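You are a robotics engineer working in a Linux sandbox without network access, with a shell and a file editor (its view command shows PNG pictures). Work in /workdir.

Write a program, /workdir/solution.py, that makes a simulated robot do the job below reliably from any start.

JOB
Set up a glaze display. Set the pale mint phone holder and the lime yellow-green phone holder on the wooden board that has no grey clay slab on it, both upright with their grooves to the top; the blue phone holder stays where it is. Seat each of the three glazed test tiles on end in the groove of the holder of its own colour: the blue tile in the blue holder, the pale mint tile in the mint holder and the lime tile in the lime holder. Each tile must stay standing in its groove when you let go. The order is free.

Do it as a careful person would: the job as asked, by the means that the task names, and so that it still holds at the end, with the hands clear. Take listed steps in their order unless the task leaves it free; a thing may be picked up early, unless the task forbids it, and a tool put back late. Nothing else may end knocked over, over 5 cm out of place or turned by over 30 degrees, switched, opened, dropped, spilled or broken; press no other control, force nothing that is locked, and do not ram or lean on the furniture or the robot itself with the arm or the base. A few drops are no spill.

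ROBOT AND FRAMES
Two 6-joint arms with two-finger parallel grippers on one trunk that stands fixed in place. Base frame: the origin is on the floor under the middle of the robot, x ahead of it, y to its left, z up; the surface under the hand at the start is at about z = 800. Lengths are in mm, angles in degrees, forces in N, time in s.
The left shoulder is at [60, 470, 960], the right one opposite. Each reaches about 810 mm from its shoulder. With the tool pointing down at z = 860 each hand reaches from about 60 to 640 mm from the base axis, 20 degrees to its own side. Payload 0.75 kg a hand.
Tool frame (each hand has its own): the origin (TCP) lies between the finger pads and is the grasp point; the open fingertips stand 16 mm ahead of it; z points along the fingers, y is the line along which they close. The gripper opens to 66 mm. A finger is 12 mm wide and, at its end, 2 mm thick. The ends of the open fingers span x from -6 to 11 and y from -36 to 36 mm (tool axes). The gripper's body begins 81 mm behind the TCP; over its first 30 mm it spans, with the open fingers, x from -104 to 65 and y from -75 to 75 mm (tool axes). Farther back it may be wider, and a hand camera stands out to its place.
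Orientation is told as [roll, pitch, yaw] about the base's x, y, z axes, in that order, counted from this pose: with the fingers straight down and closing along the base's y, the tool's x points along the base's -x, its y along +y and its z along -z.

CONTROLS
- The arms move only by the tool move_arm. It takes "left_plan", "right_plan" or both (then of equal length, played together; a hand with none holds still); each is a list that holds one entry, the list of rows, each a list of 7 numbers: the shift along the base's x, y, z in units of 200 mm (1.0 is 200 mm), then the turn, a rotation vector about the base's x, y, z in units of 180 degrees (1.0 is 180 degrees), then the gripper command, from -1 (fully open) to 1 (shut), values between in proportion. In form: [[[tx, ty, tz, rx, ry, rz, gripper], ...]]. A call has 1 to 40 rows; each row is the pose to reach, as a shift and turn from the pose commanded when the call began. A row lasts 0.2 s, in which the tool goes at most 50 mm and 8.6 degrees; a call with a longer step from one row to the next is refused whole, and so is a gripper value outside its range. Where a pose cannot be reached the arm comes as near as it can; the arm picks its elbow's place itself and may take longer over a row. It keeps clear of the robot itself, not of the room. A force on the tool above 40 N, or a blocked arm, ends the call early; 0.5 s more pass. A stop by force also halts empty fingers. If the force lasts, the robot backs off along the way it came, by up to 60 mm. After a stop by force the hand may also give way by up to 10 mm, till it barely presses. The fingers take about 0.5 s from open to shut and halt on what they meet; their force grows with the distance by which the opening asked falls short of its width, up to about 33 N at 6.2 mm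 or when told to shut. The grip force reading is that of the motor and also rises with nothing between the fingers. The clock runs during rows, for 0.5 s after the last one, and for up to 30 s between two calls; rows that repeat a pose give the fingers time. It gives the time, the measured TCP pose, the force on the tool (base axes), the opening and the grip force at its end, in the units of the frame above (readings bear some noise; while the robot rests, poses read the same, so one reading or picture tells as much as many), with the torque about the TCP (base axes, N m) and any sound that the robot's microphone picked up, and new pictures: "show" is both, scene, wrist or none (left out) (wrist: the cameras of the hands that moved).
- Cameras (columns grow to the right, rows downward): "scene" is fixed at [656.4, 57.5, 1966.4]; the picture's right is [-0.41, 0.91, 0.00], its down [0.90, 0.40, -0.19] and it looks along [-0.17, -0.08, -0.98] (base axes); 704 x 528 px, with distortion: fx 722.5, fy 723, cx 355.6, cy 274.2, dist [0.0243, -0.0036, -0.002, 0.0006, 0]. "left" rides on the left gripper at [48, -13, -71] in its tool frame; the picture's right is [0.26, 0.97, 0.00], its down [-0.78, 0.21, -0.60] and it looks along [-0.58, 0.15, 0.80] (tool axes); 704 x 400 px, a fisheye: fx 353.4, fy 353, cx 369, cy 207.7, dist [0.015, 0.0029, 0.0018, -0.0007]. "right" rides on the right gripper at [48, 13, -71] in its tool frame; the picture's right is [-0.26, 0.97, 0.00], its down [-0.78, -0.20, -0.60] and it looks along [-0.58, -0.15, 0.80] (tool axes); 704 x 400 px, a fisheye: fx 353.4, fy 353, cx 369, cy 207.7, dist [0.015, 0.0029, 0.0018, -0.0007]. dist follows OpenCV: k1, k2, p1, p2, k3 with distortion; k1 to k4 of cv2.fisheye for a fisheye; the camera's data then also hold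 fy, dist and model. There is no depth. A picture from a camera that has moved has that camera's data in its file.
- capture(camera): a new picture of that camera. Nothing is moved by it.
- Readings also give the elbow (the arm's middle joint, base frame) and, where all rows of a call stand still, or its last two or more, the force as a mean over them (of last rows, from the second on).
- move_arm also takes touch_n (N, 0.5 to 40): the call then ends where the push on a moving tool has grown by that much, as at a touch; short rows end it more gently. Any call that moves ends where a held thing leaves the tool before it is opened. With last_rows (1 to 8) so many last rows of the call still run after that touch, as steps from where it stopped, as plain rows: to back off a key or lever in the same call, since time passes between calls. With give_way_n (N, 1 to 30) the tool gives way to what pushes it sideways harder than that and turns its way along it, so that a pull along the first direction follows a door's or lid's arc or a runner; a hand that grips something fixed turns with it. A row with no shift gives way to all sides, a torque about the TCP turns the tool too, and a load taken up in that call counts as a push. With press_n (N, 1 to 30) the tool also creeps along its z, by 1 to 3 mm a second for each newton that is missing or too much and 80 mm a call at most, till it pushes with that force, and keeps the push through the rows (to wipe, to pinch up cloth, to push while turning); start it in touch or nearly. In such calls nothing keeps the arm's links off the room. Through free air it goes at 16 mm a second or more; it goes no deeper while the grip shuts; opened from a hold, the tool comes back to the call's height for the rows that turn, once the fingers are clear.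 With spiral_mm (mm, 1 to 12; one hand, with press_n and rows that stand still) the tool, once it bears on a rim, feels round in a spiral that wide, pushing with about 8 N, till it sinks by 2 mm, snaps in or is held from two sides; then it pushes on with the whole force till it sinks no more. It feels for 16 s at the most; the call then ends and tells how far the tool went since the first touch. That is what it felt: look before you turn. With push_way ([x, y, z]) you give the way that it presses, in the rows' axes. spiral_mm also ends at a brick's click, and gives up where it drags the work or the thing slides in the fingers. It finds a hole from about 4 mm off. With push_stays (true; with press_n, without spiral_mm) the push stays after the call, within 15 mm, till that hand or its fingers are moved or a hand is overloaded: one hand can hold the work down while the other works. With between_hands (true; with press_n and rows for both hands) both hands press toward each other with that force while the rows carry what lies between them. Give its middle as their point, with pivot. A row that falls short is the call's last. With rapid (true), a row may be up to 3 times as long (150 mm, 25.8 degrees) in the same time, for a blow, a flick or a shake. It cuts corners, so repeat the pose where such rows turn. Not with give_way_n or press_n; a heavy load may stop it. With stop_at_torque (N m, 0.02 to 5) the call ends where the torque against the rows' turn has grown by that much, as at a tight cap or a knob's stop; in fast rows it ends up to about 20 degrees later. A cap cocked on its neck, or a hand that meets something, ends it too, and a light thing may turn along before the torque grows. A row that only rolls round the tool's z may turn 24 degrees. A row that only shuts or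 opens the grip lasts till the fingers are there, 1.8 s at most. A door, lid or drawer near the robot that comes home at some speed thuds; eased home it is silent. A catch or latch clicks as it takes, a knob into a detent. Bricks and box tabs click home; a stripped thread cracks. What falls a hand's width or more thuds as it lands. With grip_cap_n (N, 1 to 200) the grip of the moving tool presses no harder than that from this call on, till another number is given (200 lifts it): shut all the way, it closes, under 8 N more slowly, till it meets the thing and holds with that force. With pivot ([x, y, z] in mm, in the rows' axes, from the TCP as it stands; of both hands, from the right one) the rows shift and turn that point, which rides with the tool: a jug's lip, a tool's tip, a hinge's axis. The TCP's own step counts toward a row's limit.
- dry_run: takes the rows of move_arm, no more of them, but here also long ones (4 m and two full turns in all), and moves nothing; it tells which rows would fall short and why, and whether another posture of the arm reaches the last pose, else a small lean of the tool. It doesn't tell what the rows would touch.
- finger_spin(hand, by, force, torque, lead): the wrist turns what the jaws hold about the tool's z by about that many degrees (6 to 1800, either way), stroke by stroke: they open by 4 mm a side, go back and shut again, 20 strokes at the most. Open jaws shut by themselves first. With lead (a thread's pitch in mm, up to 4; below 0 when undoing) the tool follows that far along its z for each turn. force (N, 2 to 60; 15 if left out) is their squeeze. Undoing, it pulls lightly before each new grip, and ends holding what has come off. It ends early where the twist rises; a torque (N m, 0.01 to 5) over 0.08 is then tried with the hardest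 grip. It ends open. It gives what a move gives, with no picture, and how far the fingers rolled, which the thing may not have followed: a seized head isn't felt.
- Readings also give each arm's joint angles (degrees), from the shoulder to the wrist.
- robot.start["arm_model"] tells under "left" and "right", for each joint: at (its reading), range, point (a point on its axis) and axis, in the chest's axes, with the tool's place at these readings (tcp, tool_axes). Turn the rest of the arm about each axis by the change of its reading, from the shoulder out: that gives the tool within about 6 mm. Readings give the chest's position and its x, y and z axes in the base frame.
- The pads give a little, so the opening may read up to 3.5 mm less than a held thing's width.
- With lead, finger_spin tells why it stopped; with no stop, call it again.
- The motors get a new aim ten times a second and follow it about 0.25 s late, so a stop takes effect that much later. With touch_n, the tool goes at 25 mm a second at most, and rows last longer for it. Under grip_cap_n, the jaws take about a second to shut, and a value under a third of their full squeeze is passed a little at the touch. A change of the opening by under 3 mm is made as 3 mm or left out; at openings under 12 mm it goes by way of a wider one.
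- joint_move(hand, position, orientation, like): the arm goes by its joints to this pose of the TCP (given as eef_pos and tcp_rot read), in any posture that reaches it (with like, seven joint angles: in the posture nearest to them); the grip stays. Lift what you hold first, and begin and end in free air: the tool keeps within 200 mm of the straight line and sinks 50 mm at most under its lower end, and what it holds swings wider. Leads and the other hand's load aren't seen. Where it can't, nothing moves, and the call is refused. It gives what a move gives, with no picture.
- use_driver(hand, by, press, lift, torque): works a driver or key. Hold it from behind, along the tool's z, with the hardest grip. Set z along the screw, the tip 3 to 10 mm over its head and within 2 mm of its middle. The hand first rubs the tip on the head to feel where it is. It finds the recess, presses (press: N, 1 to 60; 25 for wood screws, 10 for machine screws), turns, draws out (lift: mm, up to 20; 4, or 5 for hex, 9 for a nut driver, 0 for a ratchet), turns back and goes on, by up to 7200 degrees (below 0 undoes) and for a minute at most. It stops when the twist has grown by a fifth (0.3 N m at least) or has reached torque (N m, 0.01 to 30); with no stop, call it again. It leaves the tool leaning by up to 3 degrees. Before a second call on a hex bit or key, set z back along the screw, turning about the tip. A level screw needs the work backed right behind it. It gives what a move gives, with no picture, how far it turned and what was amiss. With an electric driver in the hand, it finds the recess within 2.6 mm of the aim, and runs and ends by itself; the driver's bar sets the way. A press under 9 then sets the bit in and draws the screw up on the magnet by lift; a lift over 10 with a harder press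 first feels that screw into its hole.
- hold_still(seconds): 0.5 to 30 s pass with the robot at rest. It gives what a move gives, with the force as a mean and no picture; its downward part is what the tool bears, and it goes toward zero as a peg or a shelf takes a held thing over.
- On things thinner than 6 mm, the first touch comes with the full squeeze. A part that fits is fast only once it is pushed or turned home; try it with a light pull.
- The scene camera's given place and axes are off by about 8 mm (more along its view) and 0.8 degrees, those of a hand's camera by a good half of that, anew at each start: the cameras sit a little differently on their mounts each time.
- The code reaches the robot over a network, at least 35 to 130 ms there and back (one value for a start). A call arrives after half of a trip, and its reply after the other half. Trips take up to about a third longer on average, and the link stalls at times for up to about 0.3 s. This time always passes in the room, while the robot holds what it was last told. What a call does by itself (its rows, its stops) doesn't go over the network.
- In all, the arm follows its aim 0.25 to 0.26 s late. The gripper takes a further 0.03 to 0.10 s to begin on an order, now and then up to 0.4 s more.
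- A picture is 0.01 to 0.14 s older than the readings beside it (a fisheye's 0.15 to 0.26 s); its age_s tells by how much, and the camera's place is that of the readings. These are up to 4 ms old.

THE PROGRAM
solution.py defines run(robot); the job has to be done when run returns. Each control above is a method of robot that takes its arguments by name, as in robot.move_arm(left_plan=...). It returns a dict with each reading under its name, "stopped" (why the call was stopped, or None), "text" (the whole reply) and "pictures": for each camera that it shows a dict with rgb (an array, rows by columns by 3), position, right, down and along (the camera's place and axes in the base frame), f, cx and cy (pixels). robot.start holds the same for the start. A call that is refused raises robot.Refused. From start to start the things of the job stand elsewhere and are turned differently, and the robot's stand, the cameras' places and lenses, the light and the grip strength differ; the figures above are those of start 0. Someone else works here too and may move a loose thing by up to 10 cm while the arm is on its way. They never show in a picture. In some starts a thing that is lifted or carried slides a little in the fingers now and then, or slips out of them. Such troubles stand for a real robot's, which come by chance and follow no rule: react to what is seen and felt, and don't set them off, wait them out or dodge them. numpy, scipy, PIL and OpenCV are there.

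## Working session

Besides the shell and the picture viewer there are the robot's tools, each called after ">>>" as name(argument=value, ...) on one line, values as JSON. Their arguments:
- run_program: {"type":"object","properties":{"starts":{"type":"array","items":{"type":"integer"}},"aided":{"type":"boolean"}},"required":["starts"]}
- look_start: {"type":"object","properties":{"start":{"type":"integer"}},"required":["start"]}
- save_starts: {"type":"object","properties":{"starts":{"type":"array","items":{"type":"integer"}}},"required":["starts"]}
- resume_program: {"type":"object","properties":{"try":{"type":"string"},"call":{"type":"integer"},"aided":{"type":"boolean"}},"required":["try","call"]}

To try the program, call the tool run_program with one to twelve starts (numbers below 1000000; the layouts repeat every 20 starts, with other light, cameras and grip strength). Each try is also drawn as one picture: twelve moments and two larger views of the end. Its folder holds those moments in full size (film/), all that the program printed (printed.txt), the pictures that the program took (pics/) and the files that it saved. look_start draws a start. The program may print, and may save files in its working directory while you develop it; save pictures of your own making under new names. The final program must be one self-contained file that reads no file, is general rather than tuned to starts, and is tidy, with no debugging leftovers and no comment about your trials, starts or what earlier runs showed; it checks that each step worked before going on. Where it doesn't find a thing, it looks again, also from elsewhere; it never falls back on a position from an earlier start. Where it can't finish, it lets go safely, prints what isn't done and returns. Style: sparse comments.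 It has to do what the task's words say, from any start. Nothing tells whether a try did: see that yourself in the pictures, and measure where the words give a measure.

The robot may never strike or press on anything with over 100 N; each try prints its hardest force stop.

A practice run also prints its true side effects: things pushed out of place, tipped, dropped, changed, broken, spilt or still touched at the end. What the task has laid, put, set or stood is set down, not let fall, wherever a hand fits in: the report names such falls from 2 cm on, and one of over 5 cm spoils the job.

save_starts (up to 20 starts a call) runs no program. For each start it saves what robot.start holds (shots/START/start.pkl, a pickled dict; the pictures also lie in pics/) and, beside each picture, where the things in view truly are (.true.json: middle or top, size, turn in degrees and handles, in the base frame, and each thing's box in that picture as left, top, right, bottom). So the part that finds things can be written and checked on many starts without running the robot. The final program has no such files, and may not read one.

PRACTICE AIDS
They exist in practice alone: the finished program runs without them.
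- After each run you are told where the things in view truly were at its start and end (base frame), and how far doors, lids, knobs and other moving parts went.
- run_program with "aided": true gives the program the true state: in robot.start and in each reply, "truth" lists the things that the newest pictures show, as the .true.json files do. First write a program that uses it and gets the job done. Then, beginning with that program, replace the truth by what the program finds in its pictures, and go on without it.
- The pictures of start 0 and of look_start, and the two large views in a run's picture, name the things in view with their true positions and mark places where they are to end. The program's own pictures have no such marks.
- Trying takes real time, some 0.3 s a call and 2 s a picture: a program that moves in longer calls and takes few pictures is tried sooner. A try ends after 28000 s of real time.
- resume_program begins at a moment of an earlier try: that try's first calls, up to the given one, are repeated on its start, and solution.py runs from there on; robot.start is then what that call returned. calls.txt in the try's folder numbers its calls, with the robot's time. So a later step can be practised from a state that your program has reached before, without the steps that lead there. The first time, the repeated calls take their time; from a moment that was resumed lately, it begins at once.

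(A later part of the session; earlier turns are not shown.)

>>> run_program(starts=[1], aided=true)

```text
start 1: the program ran to its end; ended at 294 s after 146 calls; force stops 0; side effects: none; picture: runs/009_start1/film.png
truly, at the start (base frame, mm): mint phone holder middle [606.0, 252.0, 820.0], turned 103.0 degrees; ware board top [500.0, 0.0, 812.0], turned -90.0 degrees; lime green phone holder middle [525.0, -280.0, 820.0], turned 92.0 degrees; blue test tile middle [328.0, -46.0, 803.0], turned 7.0 degrees; blue phone holder groove top [500.0, 0.0, 817.0], turned -90.0 degrees; mint test tile middle [411.0, 238.0, 803.0], turned -92.0 degrees; mint phone holder groove top [604.0, 260.0, 806.0], turned 103.0 degrees; lime test tile middle [265.0, -241.0, 803.0], turned 83.0 degrees; lime green phone holder groove top [525.0, -273.0, 805.0], turned 92.0 degrees; needle tool middle [400.0, 784.0, 805.0], turned -90.0 degrees; blue phone holder middle [500.0, 5.0, 830.0], turned -90.0 degrees; ware board middle [500.0, 0.0, 806.0], turned -90.0 degrees; clay lump middle [587.0, 798.0, 821.0]; clay slab middle [570.0, 530.0, 815.0]; slab board middle [615.0, 530.0, 806.0], turned -90.0 degrees
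truly, at the end (base frame, mm): mint phone holder middle [444.0, 101.0, 832.0], turned 0.0 degrees; ware board top [500.0, 0.0, 812.0], turned -90.0 degrees; lime green phone holder middle [443.0, -94.0, 832.0], turned 0.0 degrees; blue test tile middle [501.0, 5.0, 855.0], turned 80.0 degrees; blue phone holder groove top [501.0, 1.0, 817.0], turned -90.0 degrees; mint test tile middle [455.0, 101.0, 856.0], turned -18.0 degrees; mint phone holder groove top [453.0, 101.0, 818.0], turned 0.0 degrees; lime test tile middle [453.0, -94.0, 855.0], turned 20.0 degrees; lime green phone holder groove top [450.0, -94.0, 817.0], turned 0.0 degrees; bisque phone holder middle [550.0, -499.0, 818.0], turned -10.0 degrees; clay slab middle [570.0, 530.0, 815.0]; kiln power switch middle [567.0, -895.0, 961.0], turned to -12.0 degrees (shut -12.0, open 12.0); slab board middle [615.0, 530.0, 806.0], turned -90.0 degrees; phone charging pad middle [630.0, -665.0, 805.0], turned -90.0 degrees; slab guide stick middle [680.0, 522.0, 815.0], turned -90.0 degrees
truly, parts that move: banding wheel turns from 0 (shut) to 360 (open) degrees: 0 at the start, 0 to 0 on the way, 0 at the end; kiln power switch turns from -12 (shut) to 12 (open) degrees: -12 at the start, -12 to -12 on the way, -12 at the end; kiln door latch turns from 0 (shut) to 90 (open) degrees: -0 at the start, -0 to -0 on the way, -0 at the end
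6 tilt 90.7 z0 810.3 | err [-9.5 -1.7 -5.6] yaw 1.0 tilt 90 z0 817.0 
       mint tile H [440.1  98.6 867.9] yaw 10.9 tilt 91.4 z0 830.3 | err [-11.9  -2.4  -5.1] yaw 16.0 tilt 91 z0 835.0 own [-0.7 -0.6  1.5  0.2  1.3  0. ]
  [135] l t=275.4 n=4 PRESS miss [-0.  -0.1 -0.5] [-0.3  0.1  0.3] q [ 59.  28. 100. -61.  41. -76.] F [1.0, -1.3, 4.5] w 48.9
  [136] l t=276.8 n=1 PRESS miss [ 0.7 -0.3  2.1] [-0.1 -0.3 -0.1] q [ 59.  28. 100. -62.  41. -75.] F [-0.4, -2.2, 7.0] w 48.9
  [137] l t=278.4 n=2 PRESS miss [ 1.9 -1.1  5.9] [-0.2 -0.8 -0.4] q [ 59.  28. 100. -63.  40. -75.] F [0.2, -2.7, 10.2] w 48.9
  [139] fit left wb:1.00 lh:0.93 mh:0.68 bt:0.28 mt:0.90 wob [-0.8  0.9 -1.1  0.3 -0.2  0.4]
       mint holder  [432.1  99.6 831.9] yaw 0.4 tilt 0.3 z0 811.7 | err [-11.9  -1.4  -0.1] yaw 0.0 tilt 0 z0 812.0 
       blue tile  [490.8   1.2 853.6] yaw 71.9 tilt 90.7 z0 816.0 | err [-10.2  -3.8  -1.4] yaw 65.0 tilt 90 z0 817.0 
       lime tile  [443.6 -95.7 849.4] yaw 84.6 tilt 90.7 z0 810.3 | err [-9.4 -1.7 -5.6] yaw 125.0 tilt 90 z0 817.0 
       mint tile H [442.7  98.9 850.6] yaw -1.2 tilt 91.0 z0 813.1 | err [-11.3  -2.1  -5.4] yaw 1.0 tilt 90 z0 818.0 own [-0.7 -0.6  1.5  0.2  1.3  0. ]
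  [140] grip 66.0 65.9 0.0
  [141] l t=283.8 n=7  miss [ 0.8 -0.4  0.6] [-0.2 -0.1  0. ] q [ 63.  21. 103. -59.  45. -77.] F [1.2, -0.5, -2.3] w 65.9
  [142] fit left wb:0.99 lh:0.98 mh:0.84 bt:0.31 lt:0.65 mt:0.98 wob [-0.4  0.1 -0.8  0.3 -0.3  0.5]
       mint holder  [432.8  98.3 831.4] yaw 0.5 tilt 0.4 z0 811.1 | err [-11.2  -2.7  -0.6] yaw 0.0 tilt 0 z0 812.0 
       blue tile  [491.2   2.  853.7] yaw 74.5 tilt 90.9 z0 816.0 | err [-9.8 -3.  -1.3] yaw 80.0 tilt 90 z0 817.0 
       lime tile  [441.7 -96.2 850.7] yaw 116.5 tilt 89.0 z0 812.2 | err [-11.3  -2.2  -4.3] yaw 20.0 tilt 90 z0 817.0 
       mint tile  [443.9  98.3 851.1] yaw -176.6 tilt 89.3 z0 813.5 | err [-11.1  -2.7  -4.9] yaw -18.0 tilt 90 z0 818.0 
== survey call 142
  [145] l t=294.3 n=38  miss [-0.2 -0.6 -2. ] [-0.2  0.3  0.2] q [-35. -12. 113.   0.  79.   0.] F [-3.4, -2.6, -5.8] w 65.9
  [146] fit scene wb:1.00 lh:0.85 mh:0.75 wob 
       blue tile  [491.2   2.1 853.6] yaw 74.6 tilt 90.9 z0 816.0 | err [-9.8 -2.9 -1.4] yaw 80.0 tilt 90 z0 817.0 
       lime tile  [441.6 -96.1 850.7] yaw 116.8 tilt 89.0 z0 812.2 | err [-11.4  -2.1  -4.3] yaw 20.0 tilt 90 z0 817.0 
       mint tile  [443.9  98.4 851.1] yaw -175.2 tilt 89.3 z0 813.5 | err [-11.1  -2.6  -4.9] yaw -18.0 tilt 90 z0 818.0 
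cpu 18 calls 146
```

View /workdir/runs/009_start1/film.png

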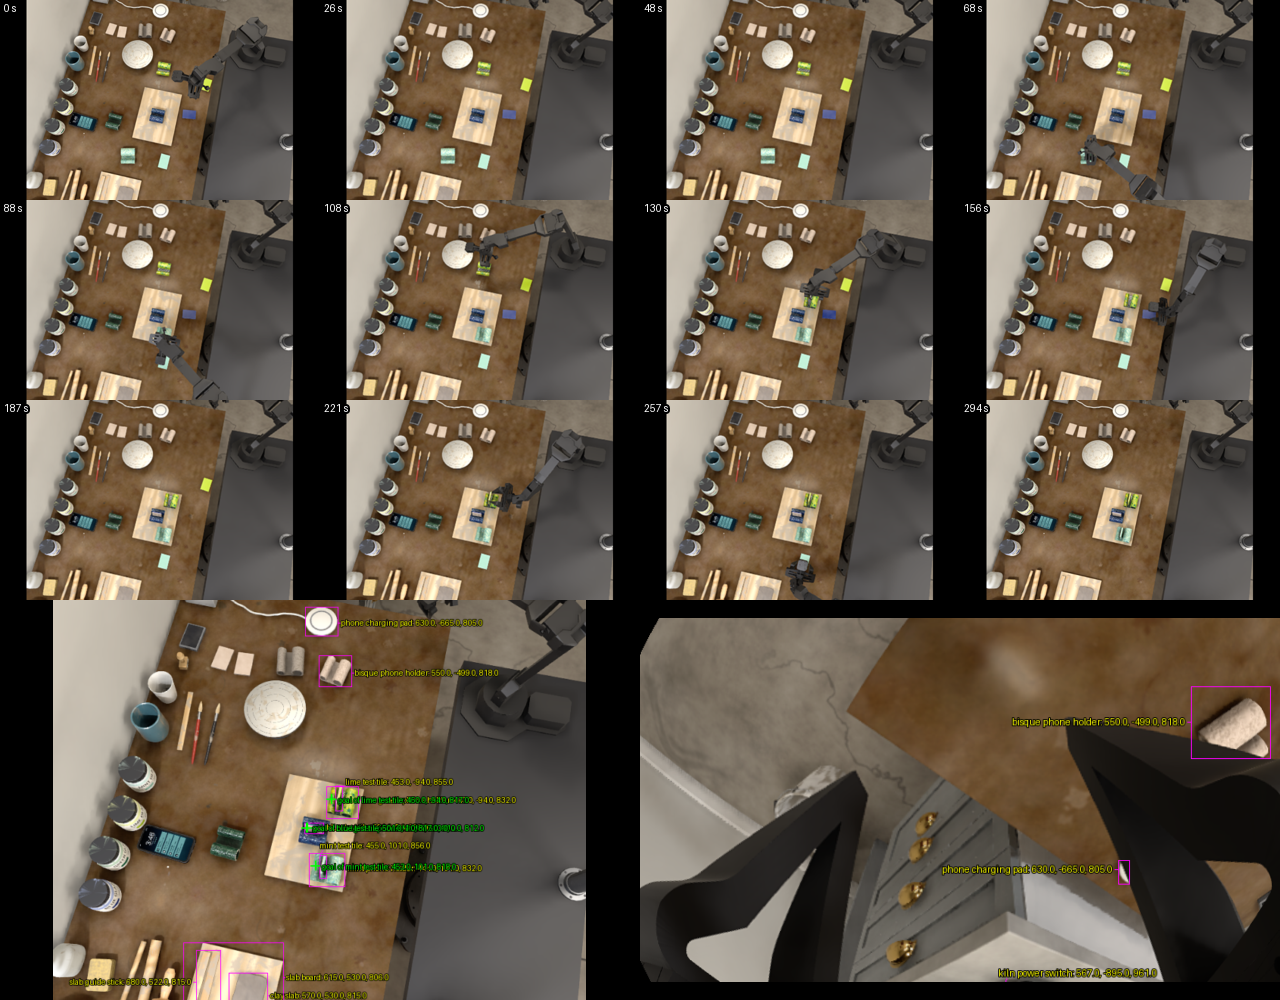

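```bash
cd /workdir; grep -n "==\|TROUBLE\|choose\|plan\|grip\|mount" runs/009_start1/printed.txt | cut -c1-130; awk '/seat_tile blue/,/seat_tile lime/' runs/009_start1/printed.txt | cut -c1-175 | head -60
```

```text
1:== survey call 2
3:== calibrate right call 3
5:   choose blue holder [0.8 0. ]
8:   mount [-2.9  3.8  1.5  0.1  0.   0.1]
9:== calibrate left call 7
12:   choose blue holder [1.  0.2]
15:   mount [-0.7  1.   0.7  0.1  0.3 -0.5]
16:== survey call 14
19:== set_holder mint holder call 18
20:   plan mint holder left cost 2.91 tool z [0.24, 0.06, -0.97] goal [432.8  96.7 811.8]
22:   choose mint holder [1.  0.2]
25:   plan mint holder left cost 3.03 tool z [0.24, 0.05, -0.97] goal [430.5  94.4 811.8]
32:  [27] grip 0 40.5 33.5
41:  [36] grip 53.5 53.5 0.0
45:== survey call 38
48:== set_holder lime holder call 40
49:   plan lime holder right cost 2.40 tool z [-0.01, 0.24, -0.97] goal [430.7 -98.1 811.6]
51:   choose lime holder [1.  0.4]
54:   plan lime holder right cost 2.63 tool z [-0.0, 0.0, -1.0] goal [432.5 -96.6 811.6]
56:   choose lime holder [1.  0.2]
59:   plan lime holder right cost 2.62 tool z [-0.0, 0.0, -1.0] goal [432.4 -96.7 811.6]
66:  [49] grip 0 34.9 33.4
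75:  [56] grip 47.9 47.9 0.0
80:== survey call 58
83:== seat_tile blue tile call 60
84:   plan blue tile right cost 1.15 tool z [0.56, 0.07, -0.83] goal [488.3   0.7 854.3]
86:   choose blue tile [1. 0.]
89:   plan blue tile right cost 1.10 tool z [0.55, 0.07, -0.83] goal [489.7   0.7 854.3]
96:  [68] grip 0 48.9 32.7
123:  [82] grip 66.0 65.9 0.1
129:== survey call 84
133:== seat_tile lime tile call 86
134:   plan lime tile right cost 1.65 tool z [-0.07, -0.55, -0.83] goal [440.3 -98.7 854.6]
136:   choose lime tile [1. 0.]
140:   plan lime tile right cost 1.54 tool z [-0.07, -0.55, -0.83] goal [440.2 -98.7 854.6]
149:  [94] grip 0 48.9 33.1
176:  [110] grip 66.0 65.9 0.0
182:== survey call 112
187:== seat_tile mint tile call 116
188:   plan mint tile left cost 0.61 tool z [-0.03, -0.67, -0.74] goal [440.   96.2 855.4]
190:   choose mint tile [1. 0.]
195:   plan mint tile left cost 0.60 tool z [-0.03, -0.67, -0.74] goal [440.2  95.5 855.5]
206:  [125] grip 0 48.9 33.1
238:  [140] grip 66.0 65.9 0.0
245:== survey call 142
== seat_tile blue tile call 60
   plan blue tile right cost 1.15 tool z [0.56, 0.07, -0.83] goal [488.3   0.7 854.3]
  [61] r t=147.5 n=36  miss [-0.4  0.9  1.2] [-0.1  0.1  0.1] q [ 79.  23. 104. -43.  50. 100.] F [-0.5, -1.0, -1.3] w 65.9
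   choose blue tile [1. 0.]
  [62] fit right bh:0.48 lh:0.86 bt:0.73 lt:0.79 wob [-2.9  1.1 -1.6 -0.2 -0.3 -0.2]
       blue tile  [319.9 -44.8 803.5] yaw 6.8 tilt 0.1 z0 799.9 | err [-8.1  1.2  0.5] yaw 7.0 tilt 0 z0 800.0 
   plan blue tile right cost 1.10 tool z [0.55, 0.07, -0.83] goal [489.7   0.7 854.3]
  [63] r t=150.8 n=7  miss [ 0.3 -0.8  0.3] [-0.2  0.1  0.2] q [ 71.  30. 100. -45.  43.  95.] F [-1.8, -4.4, -1.2] w 65.9
  [64] fit right bh:0.37 lh:0.84 bt:0.97 wob [-3.7  0.9 -1.2  0.2 -0.4 -0.2]
       blue tile  [318.3 -45.1 803.2] yaw 6.6 tilt 0.3 z0 799.5 | err [-9.7  0.9  0.2] yaw 7.0 tilt 0 z0 800.0 
  [65] r t=153.4 n=5 PRESS miss [1.3 0.7 4.2] [ 0.3 -0.5  0.2] q [ 71.  32. 100. -47.  42.  98.] F [-5.2, -17.4, 10.4] w 65.8
  [67] fit right bh:0.33 lh:0.89 bt:0.97 wob [-3.8  1.2 -1.2  0.1 -0.3 -0.3]
       blue tile  [318.8 -44.9 803. ] yaw 6.5 tilt 0.6 z0 799.1 | err [-9.2  1.1  0. ] yaw 7.0 tilt 0 z0 800.0 
  [68] grip 0 48.9 32.7
  [69] r t=158.4 n=5  miss [ 0.  -0.4  0.3] [ 0.2 -0.  -0.1] q [ 71.  29. 100. -45.  44.  96.] F [-2.7, -9.7, -2.0] w 48.9
  [70] fit right bh:0.31 lh:1.00 bt:0.94 wob [-3.6  1.3 -1.4  0.1 -0.2 -0.3]
       blue tile H [318.8 -44.4 825.1] yaw 5.7 tilt 1.0 z0 820.9 | err [-9.2  0.6 -0.9] yaw 6.0 tilt 0 z0 822.0 own [ 0.1 -0.3 -0.1  0.6  0.5  0.3]
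  [72] r t=165.6 n=24  miss [ 1.1 -0.6 -0.8] [ 0.1  0.1 -0.1] q [34. 41. 68. 61. 51. 92.] F [10.9, 6.2, -0.6] w 48.9
  [73] fit right wb:0.91 bh:0.91 lh:1.00 mh:0.89 bt:0.47 mt:0.79 wob [-1.5  2.4 -0.1 -0.7 -0.1  0.1]
       blue holder  [489.3   5.8 829.8] yaw -87.7 tilt 0.1 z0 811.8 | err [-10.7   0.8  -0.2] yaw -90.0 tilt 0 z0 812.0 
       lime holder  [433.4 -97.6 832.6] yaw 0.1 tilt 0.1 z0 812.0 | err [-9.6 -3.6  0.6] yaw 0.0 tilt 0 z0 812.0 
       blue tile H [487.1   0.8 909.9] yaw -49.8 tilt 89.8 z0 872.3 | err [-10.9  -1.2  -0.1] yaw 99.0 tilt 92 z0 872.0 own [-1.9 -0.3 -0.3  0.6  1.5  0.1]
  [74] r t=167.8 n=2  miss [-1.1 -0.9  1. ] [ 0.  -0.1  0. ] q [33. 43. 68. 62. 52. 89.] F [-0.9, -1.6, -0.5] w 48.9
  [75] fit right wb:0.95 bh:0.93 lh:0.96 mh:0.94 bt:0.58 mt:0.75 wob [-0.9  2.3  0.3 -0.7  0.   0.2]
       blue holder  [488.9   5.6 829.8] yaw -87.5 tilt 0.1 z0 811.8 | err [-11.1   0.6  -0.2] yaw -90.0 tilt 0 z0 812.0 
       lime holder  [433.3 -98.  832.6] yaw 0.2 tilt 0.1 z0 812.0 | err [-9.7 -4.   0.6] yaw 0.0 tilt 0 z0 812.0 
       blue tile H [489.   -0.3 895.6] yaw -139.7 tilt 89.8 z0 858.0 | err [-11.   -2.3   0.6] yaw 102.0 tilt 92 z0 857.0 own [-1.9 -0.4 -0.3  0.4  1.3  0.3]
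  [76] r t=170.3 n=3  miss [-0.5 -1.  -2.3] [-0.3  0.4 -0.2] q [33. 46. 69. 64. 50. 85.] F [-10.6, -7.5, -2.3] w 48.9
  [77] fit right wb:1.00 bh:0.91 lh:0.98 mh:0.79 bt:0.97 wob [-0.4  1.5 -0.4 -0.6  0.2  0.2]
       blue holder  [489.7   5.7 829.9] yaw -87.7 tilt 0.1 z0 811.8 | err [-10.3   0.7  -0.1] yaw -90.0 tilt 0 z0 812.0 
       lime holder  [433.5 -98.  832.6] yaw 0.2 tilt 0.1 z0 812.1 | err [-9.5 -4.   0.6] yaw 0.0 tilt 0 z0 812.0 
       mint holder  [432.7  97.4 832. ] yaw 0.9 tilt 0.0 z0 812.0 | err [-11.3  -3.6  -0. ] yaw 0.0 tilt 0 z0 812.0 
       blue tile H [489.8   0.8 859.9] yaw -122.6 tilt 88.9 z0 822.0 | err [-10.2  -1.2  -3.1] yaw 106.0 tilt 92 z0 826.0 own [-3.3  0.   3.   0.2  0.4  0.5]
  [78] r t=172.5 n=3 PRESS miss [-0.3  1.2  0.2] [ 0.2  0.2 -0.2] q [33. 47. 69. 67. 50. 82.] F [3.6, 2.4, 5.0] w 48.9
  [79] r t=174.1 n=2 PRESS miss [0.3 1.2 3.9] [ 0.5  0.2 -0.2] q [33. 47. 69. 68. 49. 81.] F [0.3, -1.5, 7.0] w 48.9
  [81] fit right wb:1.00 bh:0.85 lh:0.97 mh:0.73 bt:0.87 wob [ 0.1  1.2 -0.5 -0.6  0.4  0.1]
       blue holder  [490.4   6.2 829.9] yaw -87.1 tilt 0.1 z0 811.8 | err [-9.6  0.2 -0.1] yaw -90.0 tilt 0 z0 812.0 
       lime holder  [433.6 -98.1 832.6] yaw 0.2 tilt 0.1 z0 812.1 | err [-9.4 -4.1  0.6] yaw 0.0 tilt 0 z0 812.0 
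       mint holder  [432.7  97.5 832. ] yaw 0.9 tilt 0.0 z0 812.0 | err [-11.3  -3.5  -0. ] yaw 0.0 tilt 0 z0 812.0 
       blue tile H [491.4   2.3 851.8] yaw 89.4 tilt 90.6 z0 814.2 | err [-9.6 -0.7 -3.2] yaw 87.0 tilt 93 z0 818.0 own [-3.3  0.1  3.1  0.1  0.4  0.4]
  [82] grip 66.0 65.9 0.1
  [83] r t=179.5 n=7  miss [-0.2  0.8  0.3] [-0.  -0.4  0.3] q [29. 41. 76. 67. 53. 79.] F [-0.5, -0.2, -0.3] w 65.9
  [84] fit right wb:1.00 bh:0.93 lh:1.00 mh:0.70 bt:0.90 wob [ 0.7  0.2 -0.9 -0.3  0.6  0. ]
       blue holder  [490.3   4.4 829.6] yaw -88.3 tilt 0.1 z0 811.5 | err [-9.7 -1.6 -0.4] yaw -90.0 tilt 0 z0 812.0 
       lime holder  [433.4 -98.9 832.6] yaw 0.2 tilt 0.1 z0 812.1 | err [-9.6 -4.9  0.6] yaw 0.0 tilt 0 z0 812.0 
       blue tile  [491.4   2.9 851.8] yaw -122.5 tilt 89.5 z0 814.2 | err [-9.6 -2.1 -3.2] yaw 82.0 tilt 90 z0 817.0 
== survey call 84
  [85] r t=187.1 n=29  miss [ 0.2 -1.2 -0.4] [-0.1  0.1 -0. ] q [-35. -12. 113.  -0.  79.  -0.] F [-1.4, -0.3, -2.7] w 65.9
  [86] fit scene wb:1.00 lh:0.75 mh:0.71 lt:1.00 mt:1.00 wob 
       blue tile  [491.2   3.  851.8] yaw -115.7 tilt 89.4 z0 814.2 | err [-9.8 -2.  -3.2] yaw 82.0 tilt 90 z0 817.0 
== seat_tile lime tile call 86
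```

```bash
cd /workdir && wc -l src/*.py dev/*.py && cat src/a_geometry.py src/b_vision.py
```

```text
   136 src/a_geometry.py
   171 src/b_vision.py
   145 src/c_arm.py
   251 src/d_world.py
   202 src/e_plan.py
   299 src/f_job.py
  1204 dev/S.py
     5 dev/build.py
    20 dev/col.py
     9 dev/dyn.py
    18 dev/e1.py
    23 dev/e2.py
    24 dev/e3.py
    61 dev/fing.py
    30 dev/fit1.py
    55 dev/gt.py
    42 dev/h.py
    97 dev/lib.py
    13 dev/list.py
     9 dev/mont.py
     6 dev/ov.py
    16 dev/t1.py
    15 dev/t2.py
     8 dev/t3.py
     7 dev/t4.py
    20 dev/t5.py
    14 dev/t6.py
    21 dev/t7.py
    14 dev/t8.py
     8 dev/t9.py
     9 dev/v1.py
     9 dev/v2.py
     6 dev/w.py
    55 dev/wrap.py
    15 dev/x1.py
  3037 total
"""Glaze display: two phone holders go onto the bare board, then each tile into its holder.

The arms are soft and their readings are off, so every grasp and every set-down is steered by
the hand's camera. Outlines of solid models are fitted to the pictures, and one Kalman filter
holds the places of the things, the cameras' mounts and the errors of the arms.
Units: mm and radians. Poses are 4 x 4 matrices.
"""
import collections
import itertools

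import cv2
import numpy as np
from scipy.spatial import ConvexHull
from scipy.spatial.transform import Rotation

DEG = np.pi / 180
X, Y, Z = np.eye(3)
TABLE = 800.0
BOARD_SIZE = (220.0, 300.0, 12.0)
TILE_SIZE = (75.0, 50.0, 7.0)
OPENING = 66.0
FINGERTIP = np.array([3.4, 0.0, 16.0])
HANDS = ("right", "left")
COLOURS = ("blue", "lime", "mint")

# Holders across their grooves: the rolls as (from x, to x, height), the floor's height, the length.
HOLDERS = {
    "blue": dict(big=(-38.0, -3.0, 36.0), small=(13.0, 38.0, 29.0), floor=5.0, length=75.0),
    "lime": dict(big=(-38.0, -2.0, 41.0), small=(16.0, 38.0, 26.0), floor=5.0, length=76.0),
    "mint": dict(big=(-41.0, 0.0, 40.0), small=(16.0, 41.0, 27.0), floor=6.0, length=74.0),
}


class Trouble(Exception):
    """A step did not work."""


# ---------------------------------------------------------------- geometry

def turn(vector):
    return cv2.Rodrigues(np.asarray(vector, float))[0]


def turn_vector(matrix):
    return Rotation.from_matrix(matrix[:3, :3]).as_rotvec()


def frame(position=(0, 0, 0), axes=np.eye(3)):
    pose = np.eye(4)
    pose[:3, :3], pose[:3, 3] = axes, position
    return pose


def inverse(pose):
    return frame(-pose[:3, :3].T @ pose[:3, 3], pose[:3, :3].T)


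def place(pose, points):
    return np.asarray(points, float) @ pose[:3, :3].T + pose[:3, 3]


def nudged(pose, change):
    """The pose shifted by change[:3] and turned about its own origin by change[3:]."""
    return frame(pose[:3, 3] + change[:3], turn(change[3:]) @ pose[:3, :3])


def shifted(pose, shift):
    return frame(pose[:3, 3] + shift, pose[:3, :3])


def difference(pose, other):
    return np.r_[pose[:3, 3] - other[:3, 3], turn_vector(pose[:3, :3] @ other[:3, :3].T)]


def flat_pose(x, y, z, yaw):
    return frame((x, y, z), turn(Z * yaw))


def yaw_of(pose):
    return np.arctan2(pose[1, 0], pose[0, 0])


def unit(vectors):
    return vectors / (np.linalg.norm(vectors, axis=-1, keepdims=True) + 1e-12)


def twists(origin, axes=np.eye(3)):
    """Motions (velocity at the base origin, spin) for shifts along and turns about the axes."""
    return np.block([[axes, np.cross(origin, axes.T).T], [np.zeros((3, 3)), axes]])


class Solid:
    """A convex body."""

    def __init__(self, points):
        hull = ConvexHull(points)
        self.points, self.planes = hull.points, hull.equations
        self.middle = self.points.mean(0)
        edges = [(*np.delete(corners, k), face, other)
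                 for face, corners in enumerate(hull.simplices)
                 for k, other in enumerate(hull.neighbors[face]) if other > face]
        self.edges = np.array(edges)

    def outline(self, eye):
        """Both ends of the edges that bound the body as seen from the eye."""
        facing = self.planes[:, :3] @ eye + self.planes[:, 3] > 0
        edges = self.edges[facing[self.edges[:, 2]] != facing[self.edges[:, 3]]]
        return self.points[edges[:, 0]], self.points[edges[:, 1]]

    def distance(self, points):
        """A lower bound of the distance to the points; negative inside."""
        return (points @ self.planes[:, :3].T + self.planes[:, 3]).max(1)


def box(xs, ys, zs):
    return Solid(list(itertools.product(xs, ys, zs)))


def holder_solids(big, small, floor, length):
    ends = (-length / 2, length / 2)
    angles = np.arange(20) * np.pi / 10
    solids = []
    for start, end, height in (big, small):
        xs = (start + end) / 2 + (end - start) / 2 * np.cos(angles)
        zs = height / 2 * (1 + np.sin(angles))
        solids.append(Solid([(x, y, z) for x, z in zip(xs, zs) for y in ends]))
    return solids + [box((big[0] + 11, small[1] - 7), ends, (0, floor))]


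def finger_solids(side):
    """A finger's wedge and its rounded root, in tool axes, when the gripper is shut."""
    wedge = [(-1.6, 0.1, 16), (8.4, 0.1, 16), (-1.6, 1.9, 16), (8.4, 1.9, 16),
             (-21.7, 5.6, -40.7), (-21.7, 26.7, -40.7), (19.8, 5.6, -40.7), (19.8, 26.7, -40.7)]
    root = [(x, y, z) for x, z in ((15, -26), (29, -38), (36, -52), (30, -75), (-30, -75), (-20, -45))
            for y in (6.0, 30.0)]
    return [Solid(np.array(points) * (1, side, 1)) for points in (wedge, root)]


# ---------------------------------------------------------------- pictures

def soft(value, width):
    return np.clip(value / width, -1, 1)


class Picture:
    """A camera picture with its lens and, for each kind of thing, a score from -1 to 1 per pixel."""

    def __init__(self, data):
        self.data = data
        self.rgb = cv2.GaussianBlur(data["rgb"].astype(np.float32), (0, 0), 0.7)
        self.size = self.rgb.shape[:2]
        red, green, blue = np.moveaxis(cv2.GaussianBlur(self.rgb, (0, 0), 0.7) + 10, 2, 0)
        u, v = np.log(green / red), np.log(blue / green)
        # The brown table serves as the reference for brightness and colour cast.
        brown = (u < -0.19) & (v < -0.27) & (red > 45) & (red < 190)
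        level = 0.42 * np.percentile(green, 80)
        if brown.mean() > 0.04:
            level = np.median(green[brown])
            u = u - np.clip(np.median(u[brown]) + 0.28, -0.05, 0.05)
            v = v - np.clip(np.median(v[brown]) + 0.43, -0.06, 0.06)
        light = np.log(green / level)
        shade = np.clip(-light, 0, 1)
        self.scores = {
            "blue": soft(u + v - 0.08 + 0.25 * shade, 0.13),
            "lime": np.minimum(soft(u - 0.25 * v - 0.12 + 0.1 * shade, 0.08), soft(0.12 - v, 0.1)),
            "mint": np.minimum.reduce([soft(u + 0.3 * v + 0.04 * shade, 0.06), soft(0.15 - v, 0.1),
                                       soft(light + 1.1, 0.2)]),
            "wood": np.minimum(soft(light - 0.38, 0.15), soft(0.06 - u, 0.04)),
            "dark": soft(0.35 - light, 0.25),
        }
        self.hues = {
            "blue": np.minimum(soft(v - 0.08, 0.1), soft(u + v - 0.15, 0.1)),
            "lime": np.minimum.reduce([soft(u + 0.12, 0.08), soft(-v - 0.4, 0.15), soft(light + 0.2, 0.2)]),
            "mint": np.minimum.reduce([soft(u - 0.04, 0.05), soft(0.22 - np.abs(v + 0.14), 0.06),
                                       soft(light - 0.2, 0.2)]),
        }
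        self.glare = soft(green - min(2.4 * level, 236), 10)
        self.grey = (u + v > -0.17) & (green < 225)
        self.bare = (u + v < -0.36) & (light < 0.6) & (u < -0.12)

    def project(self, points):
        """Pixels of points given in the camera's axes."""
        lens, k = self.data, self.data["dist"]
        x, y, z = np.moveaxis(points, -1, 0)
        if lens["model"] == "fisheye":
            radius = np.hypot(x, y) + 1e-9
            angle = np.minimum(np.arctan2(radius, z), 1.7)
            scale = angle * np.polyval([k[3], k[2], k[1], k[0], 1], angle ** 2) / radius
            x, y = x * scale, y * scale
        else:
            x, y = x / z, y / z
            r2 = x * x + y * y
            scale = np.polyval([k[4], k[1], k[0], 1], r2)
            x, y = (x * scale + 2 * k[2] * x * y + k[3] * (r2 + 2 * x * x),
                    y * scale + k[2] * (r2 + 2 * y * y) + 2 * k[3] * x * y)
        return np.stack([lens["f"] * x + lens["cx"], lens["fy"] * y + lens["cy"]], -1)

    def trace(self, starts, ends, spacing):
        """Points along edges (camera's axes), some pixels apart, with the edges' directions."""
        lengths = np.linalg.norm(unit(starts) - unit(ends), axis=1) * self.data["f"] + 1e-9
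        run = np.cumsum(lengths)
        marks = np.arange(spacing / 2, lengths.sum(), spacing)
        index = np.searchsorted(run, marks)
        share = (1 - (run[index] - marks) / lengths[index])[:, None]
        return starts[index] * (1 - share) + ends[index] * share, unit(ends - starts)[index]

    def cover(self, solids, pose, mask=None):
        """Mask of the pixels that the solids cover; the pose is in the camera's axes."""
        mask = np.zeros(self.size, np.uint8) if mask is None else mask
        for solid in solids:
            starts, ends = (place(pose, p) for p in solid.outline(inverse(pose)[:3, 3]))
            if len(starts) == 0 or starts[:, 2].max() < 5:
                continue
            rim = np.vstack([starts, ends, self.trace(starts, ends, 12)[0]])
            middle = unit(unit(rim).mean(0))
            first = unit(np.cross(middle, Y))
            order = np.argsort(np.arctan2(rim @ np.cross(middle, first), rim @ first))
            cv2.fillPoly(mask, [np.round(self.project(rim[order]) * 8).astype(np.int32)], 1, shift=3)
        return mask

    def contour(self, thing, pose):
        """Points on a thing's outline: place, outward direction, pixel, normal, pixels per mm."""
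        eye = inverse(pose)[:3, 3]
        points, outward, along = [], [], []
        for solid in thing.solids:
            starts, ends = (place(pose, p) for p in thing.edges(solid, eye, self.data["f"]))
            spots, tangents = self.trace(starts, ends, thing.spacing)
            normals = unit(np.cross(spots, tangents))
            points.append(spots)
            along.append(tangents)
            outward.append(normals * -np.sign(normals @ place(pose, solid.middle))[:, None])
        points, outward, along = np.vstack(points), np.vstack(outward), np.vstack(along)
        pixels = self.project(points)
        normals = unit(self.project(points + 0.1 * along) - pixels)[:, ::-1] * (1, -1)
        gains = ((self.project(points + 0.1 * outward) - pixels) * normals).sum(1) / 0.1
        normals *= np.sign(gains)[:, None]
        keep = (points[:, 2] > 5) & (pixels > 3).all(1) & (pixels < np.array(self.size[::-1]) - 4).all(1)
        if len(thing.solids) > 1 and keep.any():
            keep &= sample(self.cover(thing.solids, pose), (pixels + 2.5 * normals)[None])[0] == 0
        return points[keep], outward[keep], pixels[keep], normals[keep], np.abs(gains[keep])

    def edges_near(self, score, pixels, normals, reach):
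        """How far along each normal the score steps down, and whether such a step was seen.

        A score of exactly 0 marks a pixel that tells nothing.
        """
        span = int(np.clip(reach / 2, 4, 12))
        steps = np.arange(-reach - span, reach + span + 1)
        profile = sample(score, pixels[:, None] + normals[:, None] * steps[:, None])
        sums = np.cumsum(np.pad(profile, ((0, 0), (1, 0))), 1)
        at = np.arange(span, len(steps) - span)
        inner = (sums[:, at] - sums[:, at - span]) / span
        outer = (sums[:, at + span + 1] - sums[:, at + 1]) / span
        merit = np.minimum(inner, 0.7) + np.minimum(-outer, 0.7) + 0.5 * (inner - outer)
        best = (merit - 0.3 * (steps[at] / reach) ** 2).argmax(1)
        rows = np.arange(len(best))
        seen = (inner[rows, best] > 0.25) & (outer[rows, best] < -0.25)
        fine = steps[at][best][:, None] + np.arange(-2.5, 2.6, 0.25)
        colours = sample(self.rgb, pixels[:, None] + normals[:, None] * fine[..., None])
        slope = ((colours[:, 4:] - colours[:, :-4]) ** 2).sum(2) + 1e-6
        weights = (slope / slope.max(1, keepdims=True)) ** 3
        return (weights * fine[:, 2:-2]).sum(1) / weights.sum(1), seen


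def sample(image, pixels):
    pixels = pixels.astype(np.float32)
    return cv2.remap(image, pixels[..., 0], pixels[..., 1], cv2.INTER_LINEAR)


def grown(mask, pixels):
    return cv2.dilate(mask, cv2.getStructuringElement(cv2.MORPH_ELLIPSE, (2 * pixels + 1,) * 2))


class Thing:
    """A solid model whose pose, in the base frame or in a hand, is part of the filter's state."""

    def __init__(self, kind, colour, solids, roughness, spacing=4):
        self.kind, self.colour, self.solids = kind, colour, solids
        self.roughness, self.spacing = roughness, spacing
        self.name = f"{colour} {kind}"
        self.points = np.vstack([solid.points for solid in solids])
        self.size = np.ptp(self.points, axis=0)
        self.origin, self.hand, self.state = None, None, None

    def edges(self, solid, eye, focal):
        if self.kind != "board":
            return solid.outline(eye)
        # The board's sides may be lit or dark, so only top edges with no side in view are used.
        corners = np.array([(1, 1, 2), (-1, 1, 2), (-1, -1, 2), (1, -1, 2)]) * self.size / 2
        outward = np.array([Y, -X, -Y, X])
        beyond = ((eye - corners) * outward).sum(1)
        clean = focal * self.size[2] * beyond / (beyond ** 2 + eye[2] ** 2) < 2.5
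        return corners[clean], np.roll(corners, -1, 0)[clean]

    def score(self, picture):
        """Generous, for finding edges. Glare may wash out a tile that lies on the table."""
        score = picture.scores[self.colour]
        if self.kind == "tile" and self.hand is None and self.origin[2, 3] < TABLE + 6:
            return np.maximum(score, 0.6 * picture.glare)
        return score

    def match(self, picture):
        """Strict, for telling the thing from others."""
        if self.kind == "board":
            return np.maximum.reduce([picture.scores["wood"] - picture.grey, *picture.hues.values()])
        hue = picture.hues[self.colour]
        return hue if self.kind == "tile" else 0.6 * hue + 0.4 * picture.scores[self.colour]
```

```bash
cd /workdir && cat src/c_arm.py
```

```text
# ---------------------------------------------------------------- arms

DOWN = np.diag([-1.0, 1.0, -1.0])
JOINTS = [0, 1, 3, 4, 5, 6]


def tool_pose(reply, hand):
    axes = Rotation.from_euler("xyz", reply[f"{hand}_tcp_rot"], degrees=True).as_matrix()
    return frame(reply[f"{hand}_eef_pos"], axes @ DOWN)


class Linkage:
    """Kinematics of a six-joint arm with a ball wrist."""

    def __init__(self, start, hand):
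        model = start["arm_model"][hand]
        chest = frame(start["chest position"], np.array(start["chest axes"]).T)
        self.limits = np.radians(model["range"])[JOINTS]
        self.points = place(chest, model["point"])[JOINTS]
        self.axes = unit(np.array(model["axis"])[JOINTS] @ chest[:3, :3].T)
        self.tool = chest @ frame(model["tcp"], Rotation.from_matrix(np.array(model["tool_axes"]).T).as_matrix())
        tool, points, axes = self.forward(-np.radians(model["at"])[JOINTS])
        # With all joints at zero, forearm and hand point straight up.
        self.axes = np.round(axes)
        self.signs = self.axes.sum(1)
        self.shoulder = points[1]
        self.upper = (points[2] - points[1]) * (1, 0, 1)
        self.forearm = np.linalg.norm(points[4] - points[2])
        self.hand_length = np.linalg.norm(tool[:3, 3] - points[4])
        elbow = self.shoulder + self.upper
        wrist = elbow + Z * self.forearm
        self.points = np.array([self.shoulder, self.shoulder, elbow, wrist, wrist, wrist])
        self.tool = frame(wrist + Z * self.hand_length, np.round(tool[:3, :3]))

    def forward(self, angles):
        """The tool's pose, and a point on and the direction of each joint's axis."""
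        motion, points, axes = np.eye(4), [], []
        for point, axis, angle in zip(self.points, self.axes, angles):
            points.append(place(motion, point))
            axes.append(motion[:3, :3] @ axis)
            rotation = turn(axis * angle)
            motion = motion @ frame(point - rotation @ point, rotation)
        return motion @ self.tool, np.array(points), np.array(axes)

    def solve(self, pose):
        """Joint angles for a tool pose, with the elbow up and the wrist bent down; None if too far."""
        wrist = pose[:3, 3] - self.hand_length * pose[:3, 2] - self.shoulder
        upper, distance = np.linalg.norm(self.upper), np.linalg.norm(wrist)
        cosine = (distance ** 2 - upper ** 2 - self.forearm ** 2) / (2 * upper * self.forearm)
        if abs(cosine) > 1:
            return None
        bend, crook = np.arccos(cosine), np.arctan2(self.upper[0], self.upper[2])
        swing = np.arctan2(wrist[1], wrist[0])
        lean = (np.arctan2(np.hypot(wrist[0], wrist[1]), wrist[2]) - crook
                - np.arctan2(self.forearm * np.sin(bend), upper + self.forearm * cosine))
        rest = (turn(Z * swing) @ turn(Y * (lean + bend + crook))).T @ pose[:3, :3] @ self.tool[:3, :3].T
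        return self.signs * (swing, lean, bend + crook, np.arctan2(rest[1, 2], rest[0, 2]),
                             np.arccos(np.clip(rest[2, 2], -1, 1)), np.arctan2(rest[2, 1], -rest[2, 0]))

    def loads(self, angles):
        """Rough gravity torque on each joint, N m."""
        tool, points, axes = self.forward(angles)
        masses = ((1, 0.8, (points[1] + points[2]) / 2), (2, 0.8, (points[2] + points[4]) / 2),
                  (5, 0.75, place(tool, (-10, 0, -120))))
        moments = [sum(mass * np.cross(middle - points[joint], -Z) for last, mass, middle in masses
                       if last >= joint) for joint in range(6)]
        return (np.array(moments) * axes).sum(1) * 9.81e-3


class Arm:
    """Leads one arm along joint readings, making up for the sag and the friction of its joints."""

    SAG = np.array([0, 0.2, 0.1, 0.6, 0.7, 0]) * DEG
    FRICTION = np.array([0.14, 0.45, 0.2, 0.2, 0.25, 0.2]) * DEG
    LOAD_FRICTION = np.array([0, 0.1, 0.1, 0, 0, 0]) * DEG

    def __init__(self, robot, hand):
        self.robot, self.hand = robot, hand
        self.linkage = Linkage(robot.start, hand)
        self.learnt = np.zeros((2, 6))
        self.opening = OPENING
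        self.read(robot.start)
        self.command = tool_pose(robot.start, hand)

    def read(self, reply):
        coarse = np.radians(reply[f"{self.hand}_joint angles"])[JOINTS]
        fine = self.linkage.solve(tool_pose(reply, self.hand))
        self.angles = fine if fine is not None and np.abs(fine - coarse).max() < 2 * DEG else coarse
        self.width = reply[f"{self.hand}_gripper_width"]

    def aim(self, angles, way):
        """The pose to command for these readings, each joint coming from below (1) or above (-1)."""
        loads = self.linkage.loads(angles)
        lag = self.SAG * loads - way * (self.FRICTION + self.LOAD_FRICTION * np.abs(loads))
        lag += (self.learnt[0] * (1 - way) + self.learnt[1] * (1 + way)) / 2
        return self.linkage.forward(angles - lag)[0]

    def play(self, poses):
        steps = []
        for before, pose in zip([self.command] + poses, poses):
            change = difference(pose, before)
            count = int(max(np.linalg.norm(change[:3]) / 45, np.linalg.norm(change[3:]) / (7.4 * DEG))) + 1
            steps += [nudged(before, change * (k + 1) / count) for k in range(count)]
        while steps:
            rows = []
            while steps and len(rows) < 40 and (not rows or np.linalg.norm(rows[-1][3:6]) < 0.55):
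                pose = steps.pop(0)
                change = difference(pose, self.command) / np.repeat([200, np.pi], 3)
                rows.append([*change.tolist(), 1 - 2 * self.opening / OPENING])
            reply = self.robot.move_arm(**{f"{self.hand}_plan": [rows]})
            self.read(reply)
            self.command = pose
            if reply["stopped"]:
                self.command = tool_pose(reply, self.hand)
                raise Trouble(f"the {self.hand} arm stopped: {reply['stopped']}")

    def follow(self, path, free=True):
        """Goes through the readings and ends at rest; moves in free air refine the joints' model."""
        at, way, poses = self.angles, np.zeros(6), []
        for angles in path:
            moving = np.abs(angles - at) > 0.03 * DEG
            way, at = np.where(moving, np.sign(angles - at), way), np.where(moving, angles, at)
            poses.append(self.aim(angles, way))
        self.play(poses + [poses[-1]] * 3 + ([self.aim(path[-1], 0)] if free else []))
        if free:
            miss = np.clip(self.angles - path[-1], -0.5 * DEG, 0.5 * DEG)
            self.learnt += 0.6 * miss * np.array([way < 0, way > 0])
            self.learnt = np.clip(self.learnt, -1.2 * DEG, 1.2 * DEG)

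    def relax(self):
        self.play([self.aim(self.angles, 0)])

    def grip(self, opening):
        self.opening = opening
        self.play([self.command] * 3)

    def jump(self, angles):
        """Goes to these readings by the joints, which also settles what pose is commanded."""
        pose = self.aim(angles, 0)
        euler = Rotation.from_matrix(pose[:3, :3] @ DOWN).as_euler("xyz", degrees=True)
        self.read(self.robot.joint_move(hand=self.hand, position=pose[:3, 3].tolist(), orientation=euler.tolist(),
                                        like=np.insert(angles / DEG, 2, 0).tolist()))
        self.command = pose
```

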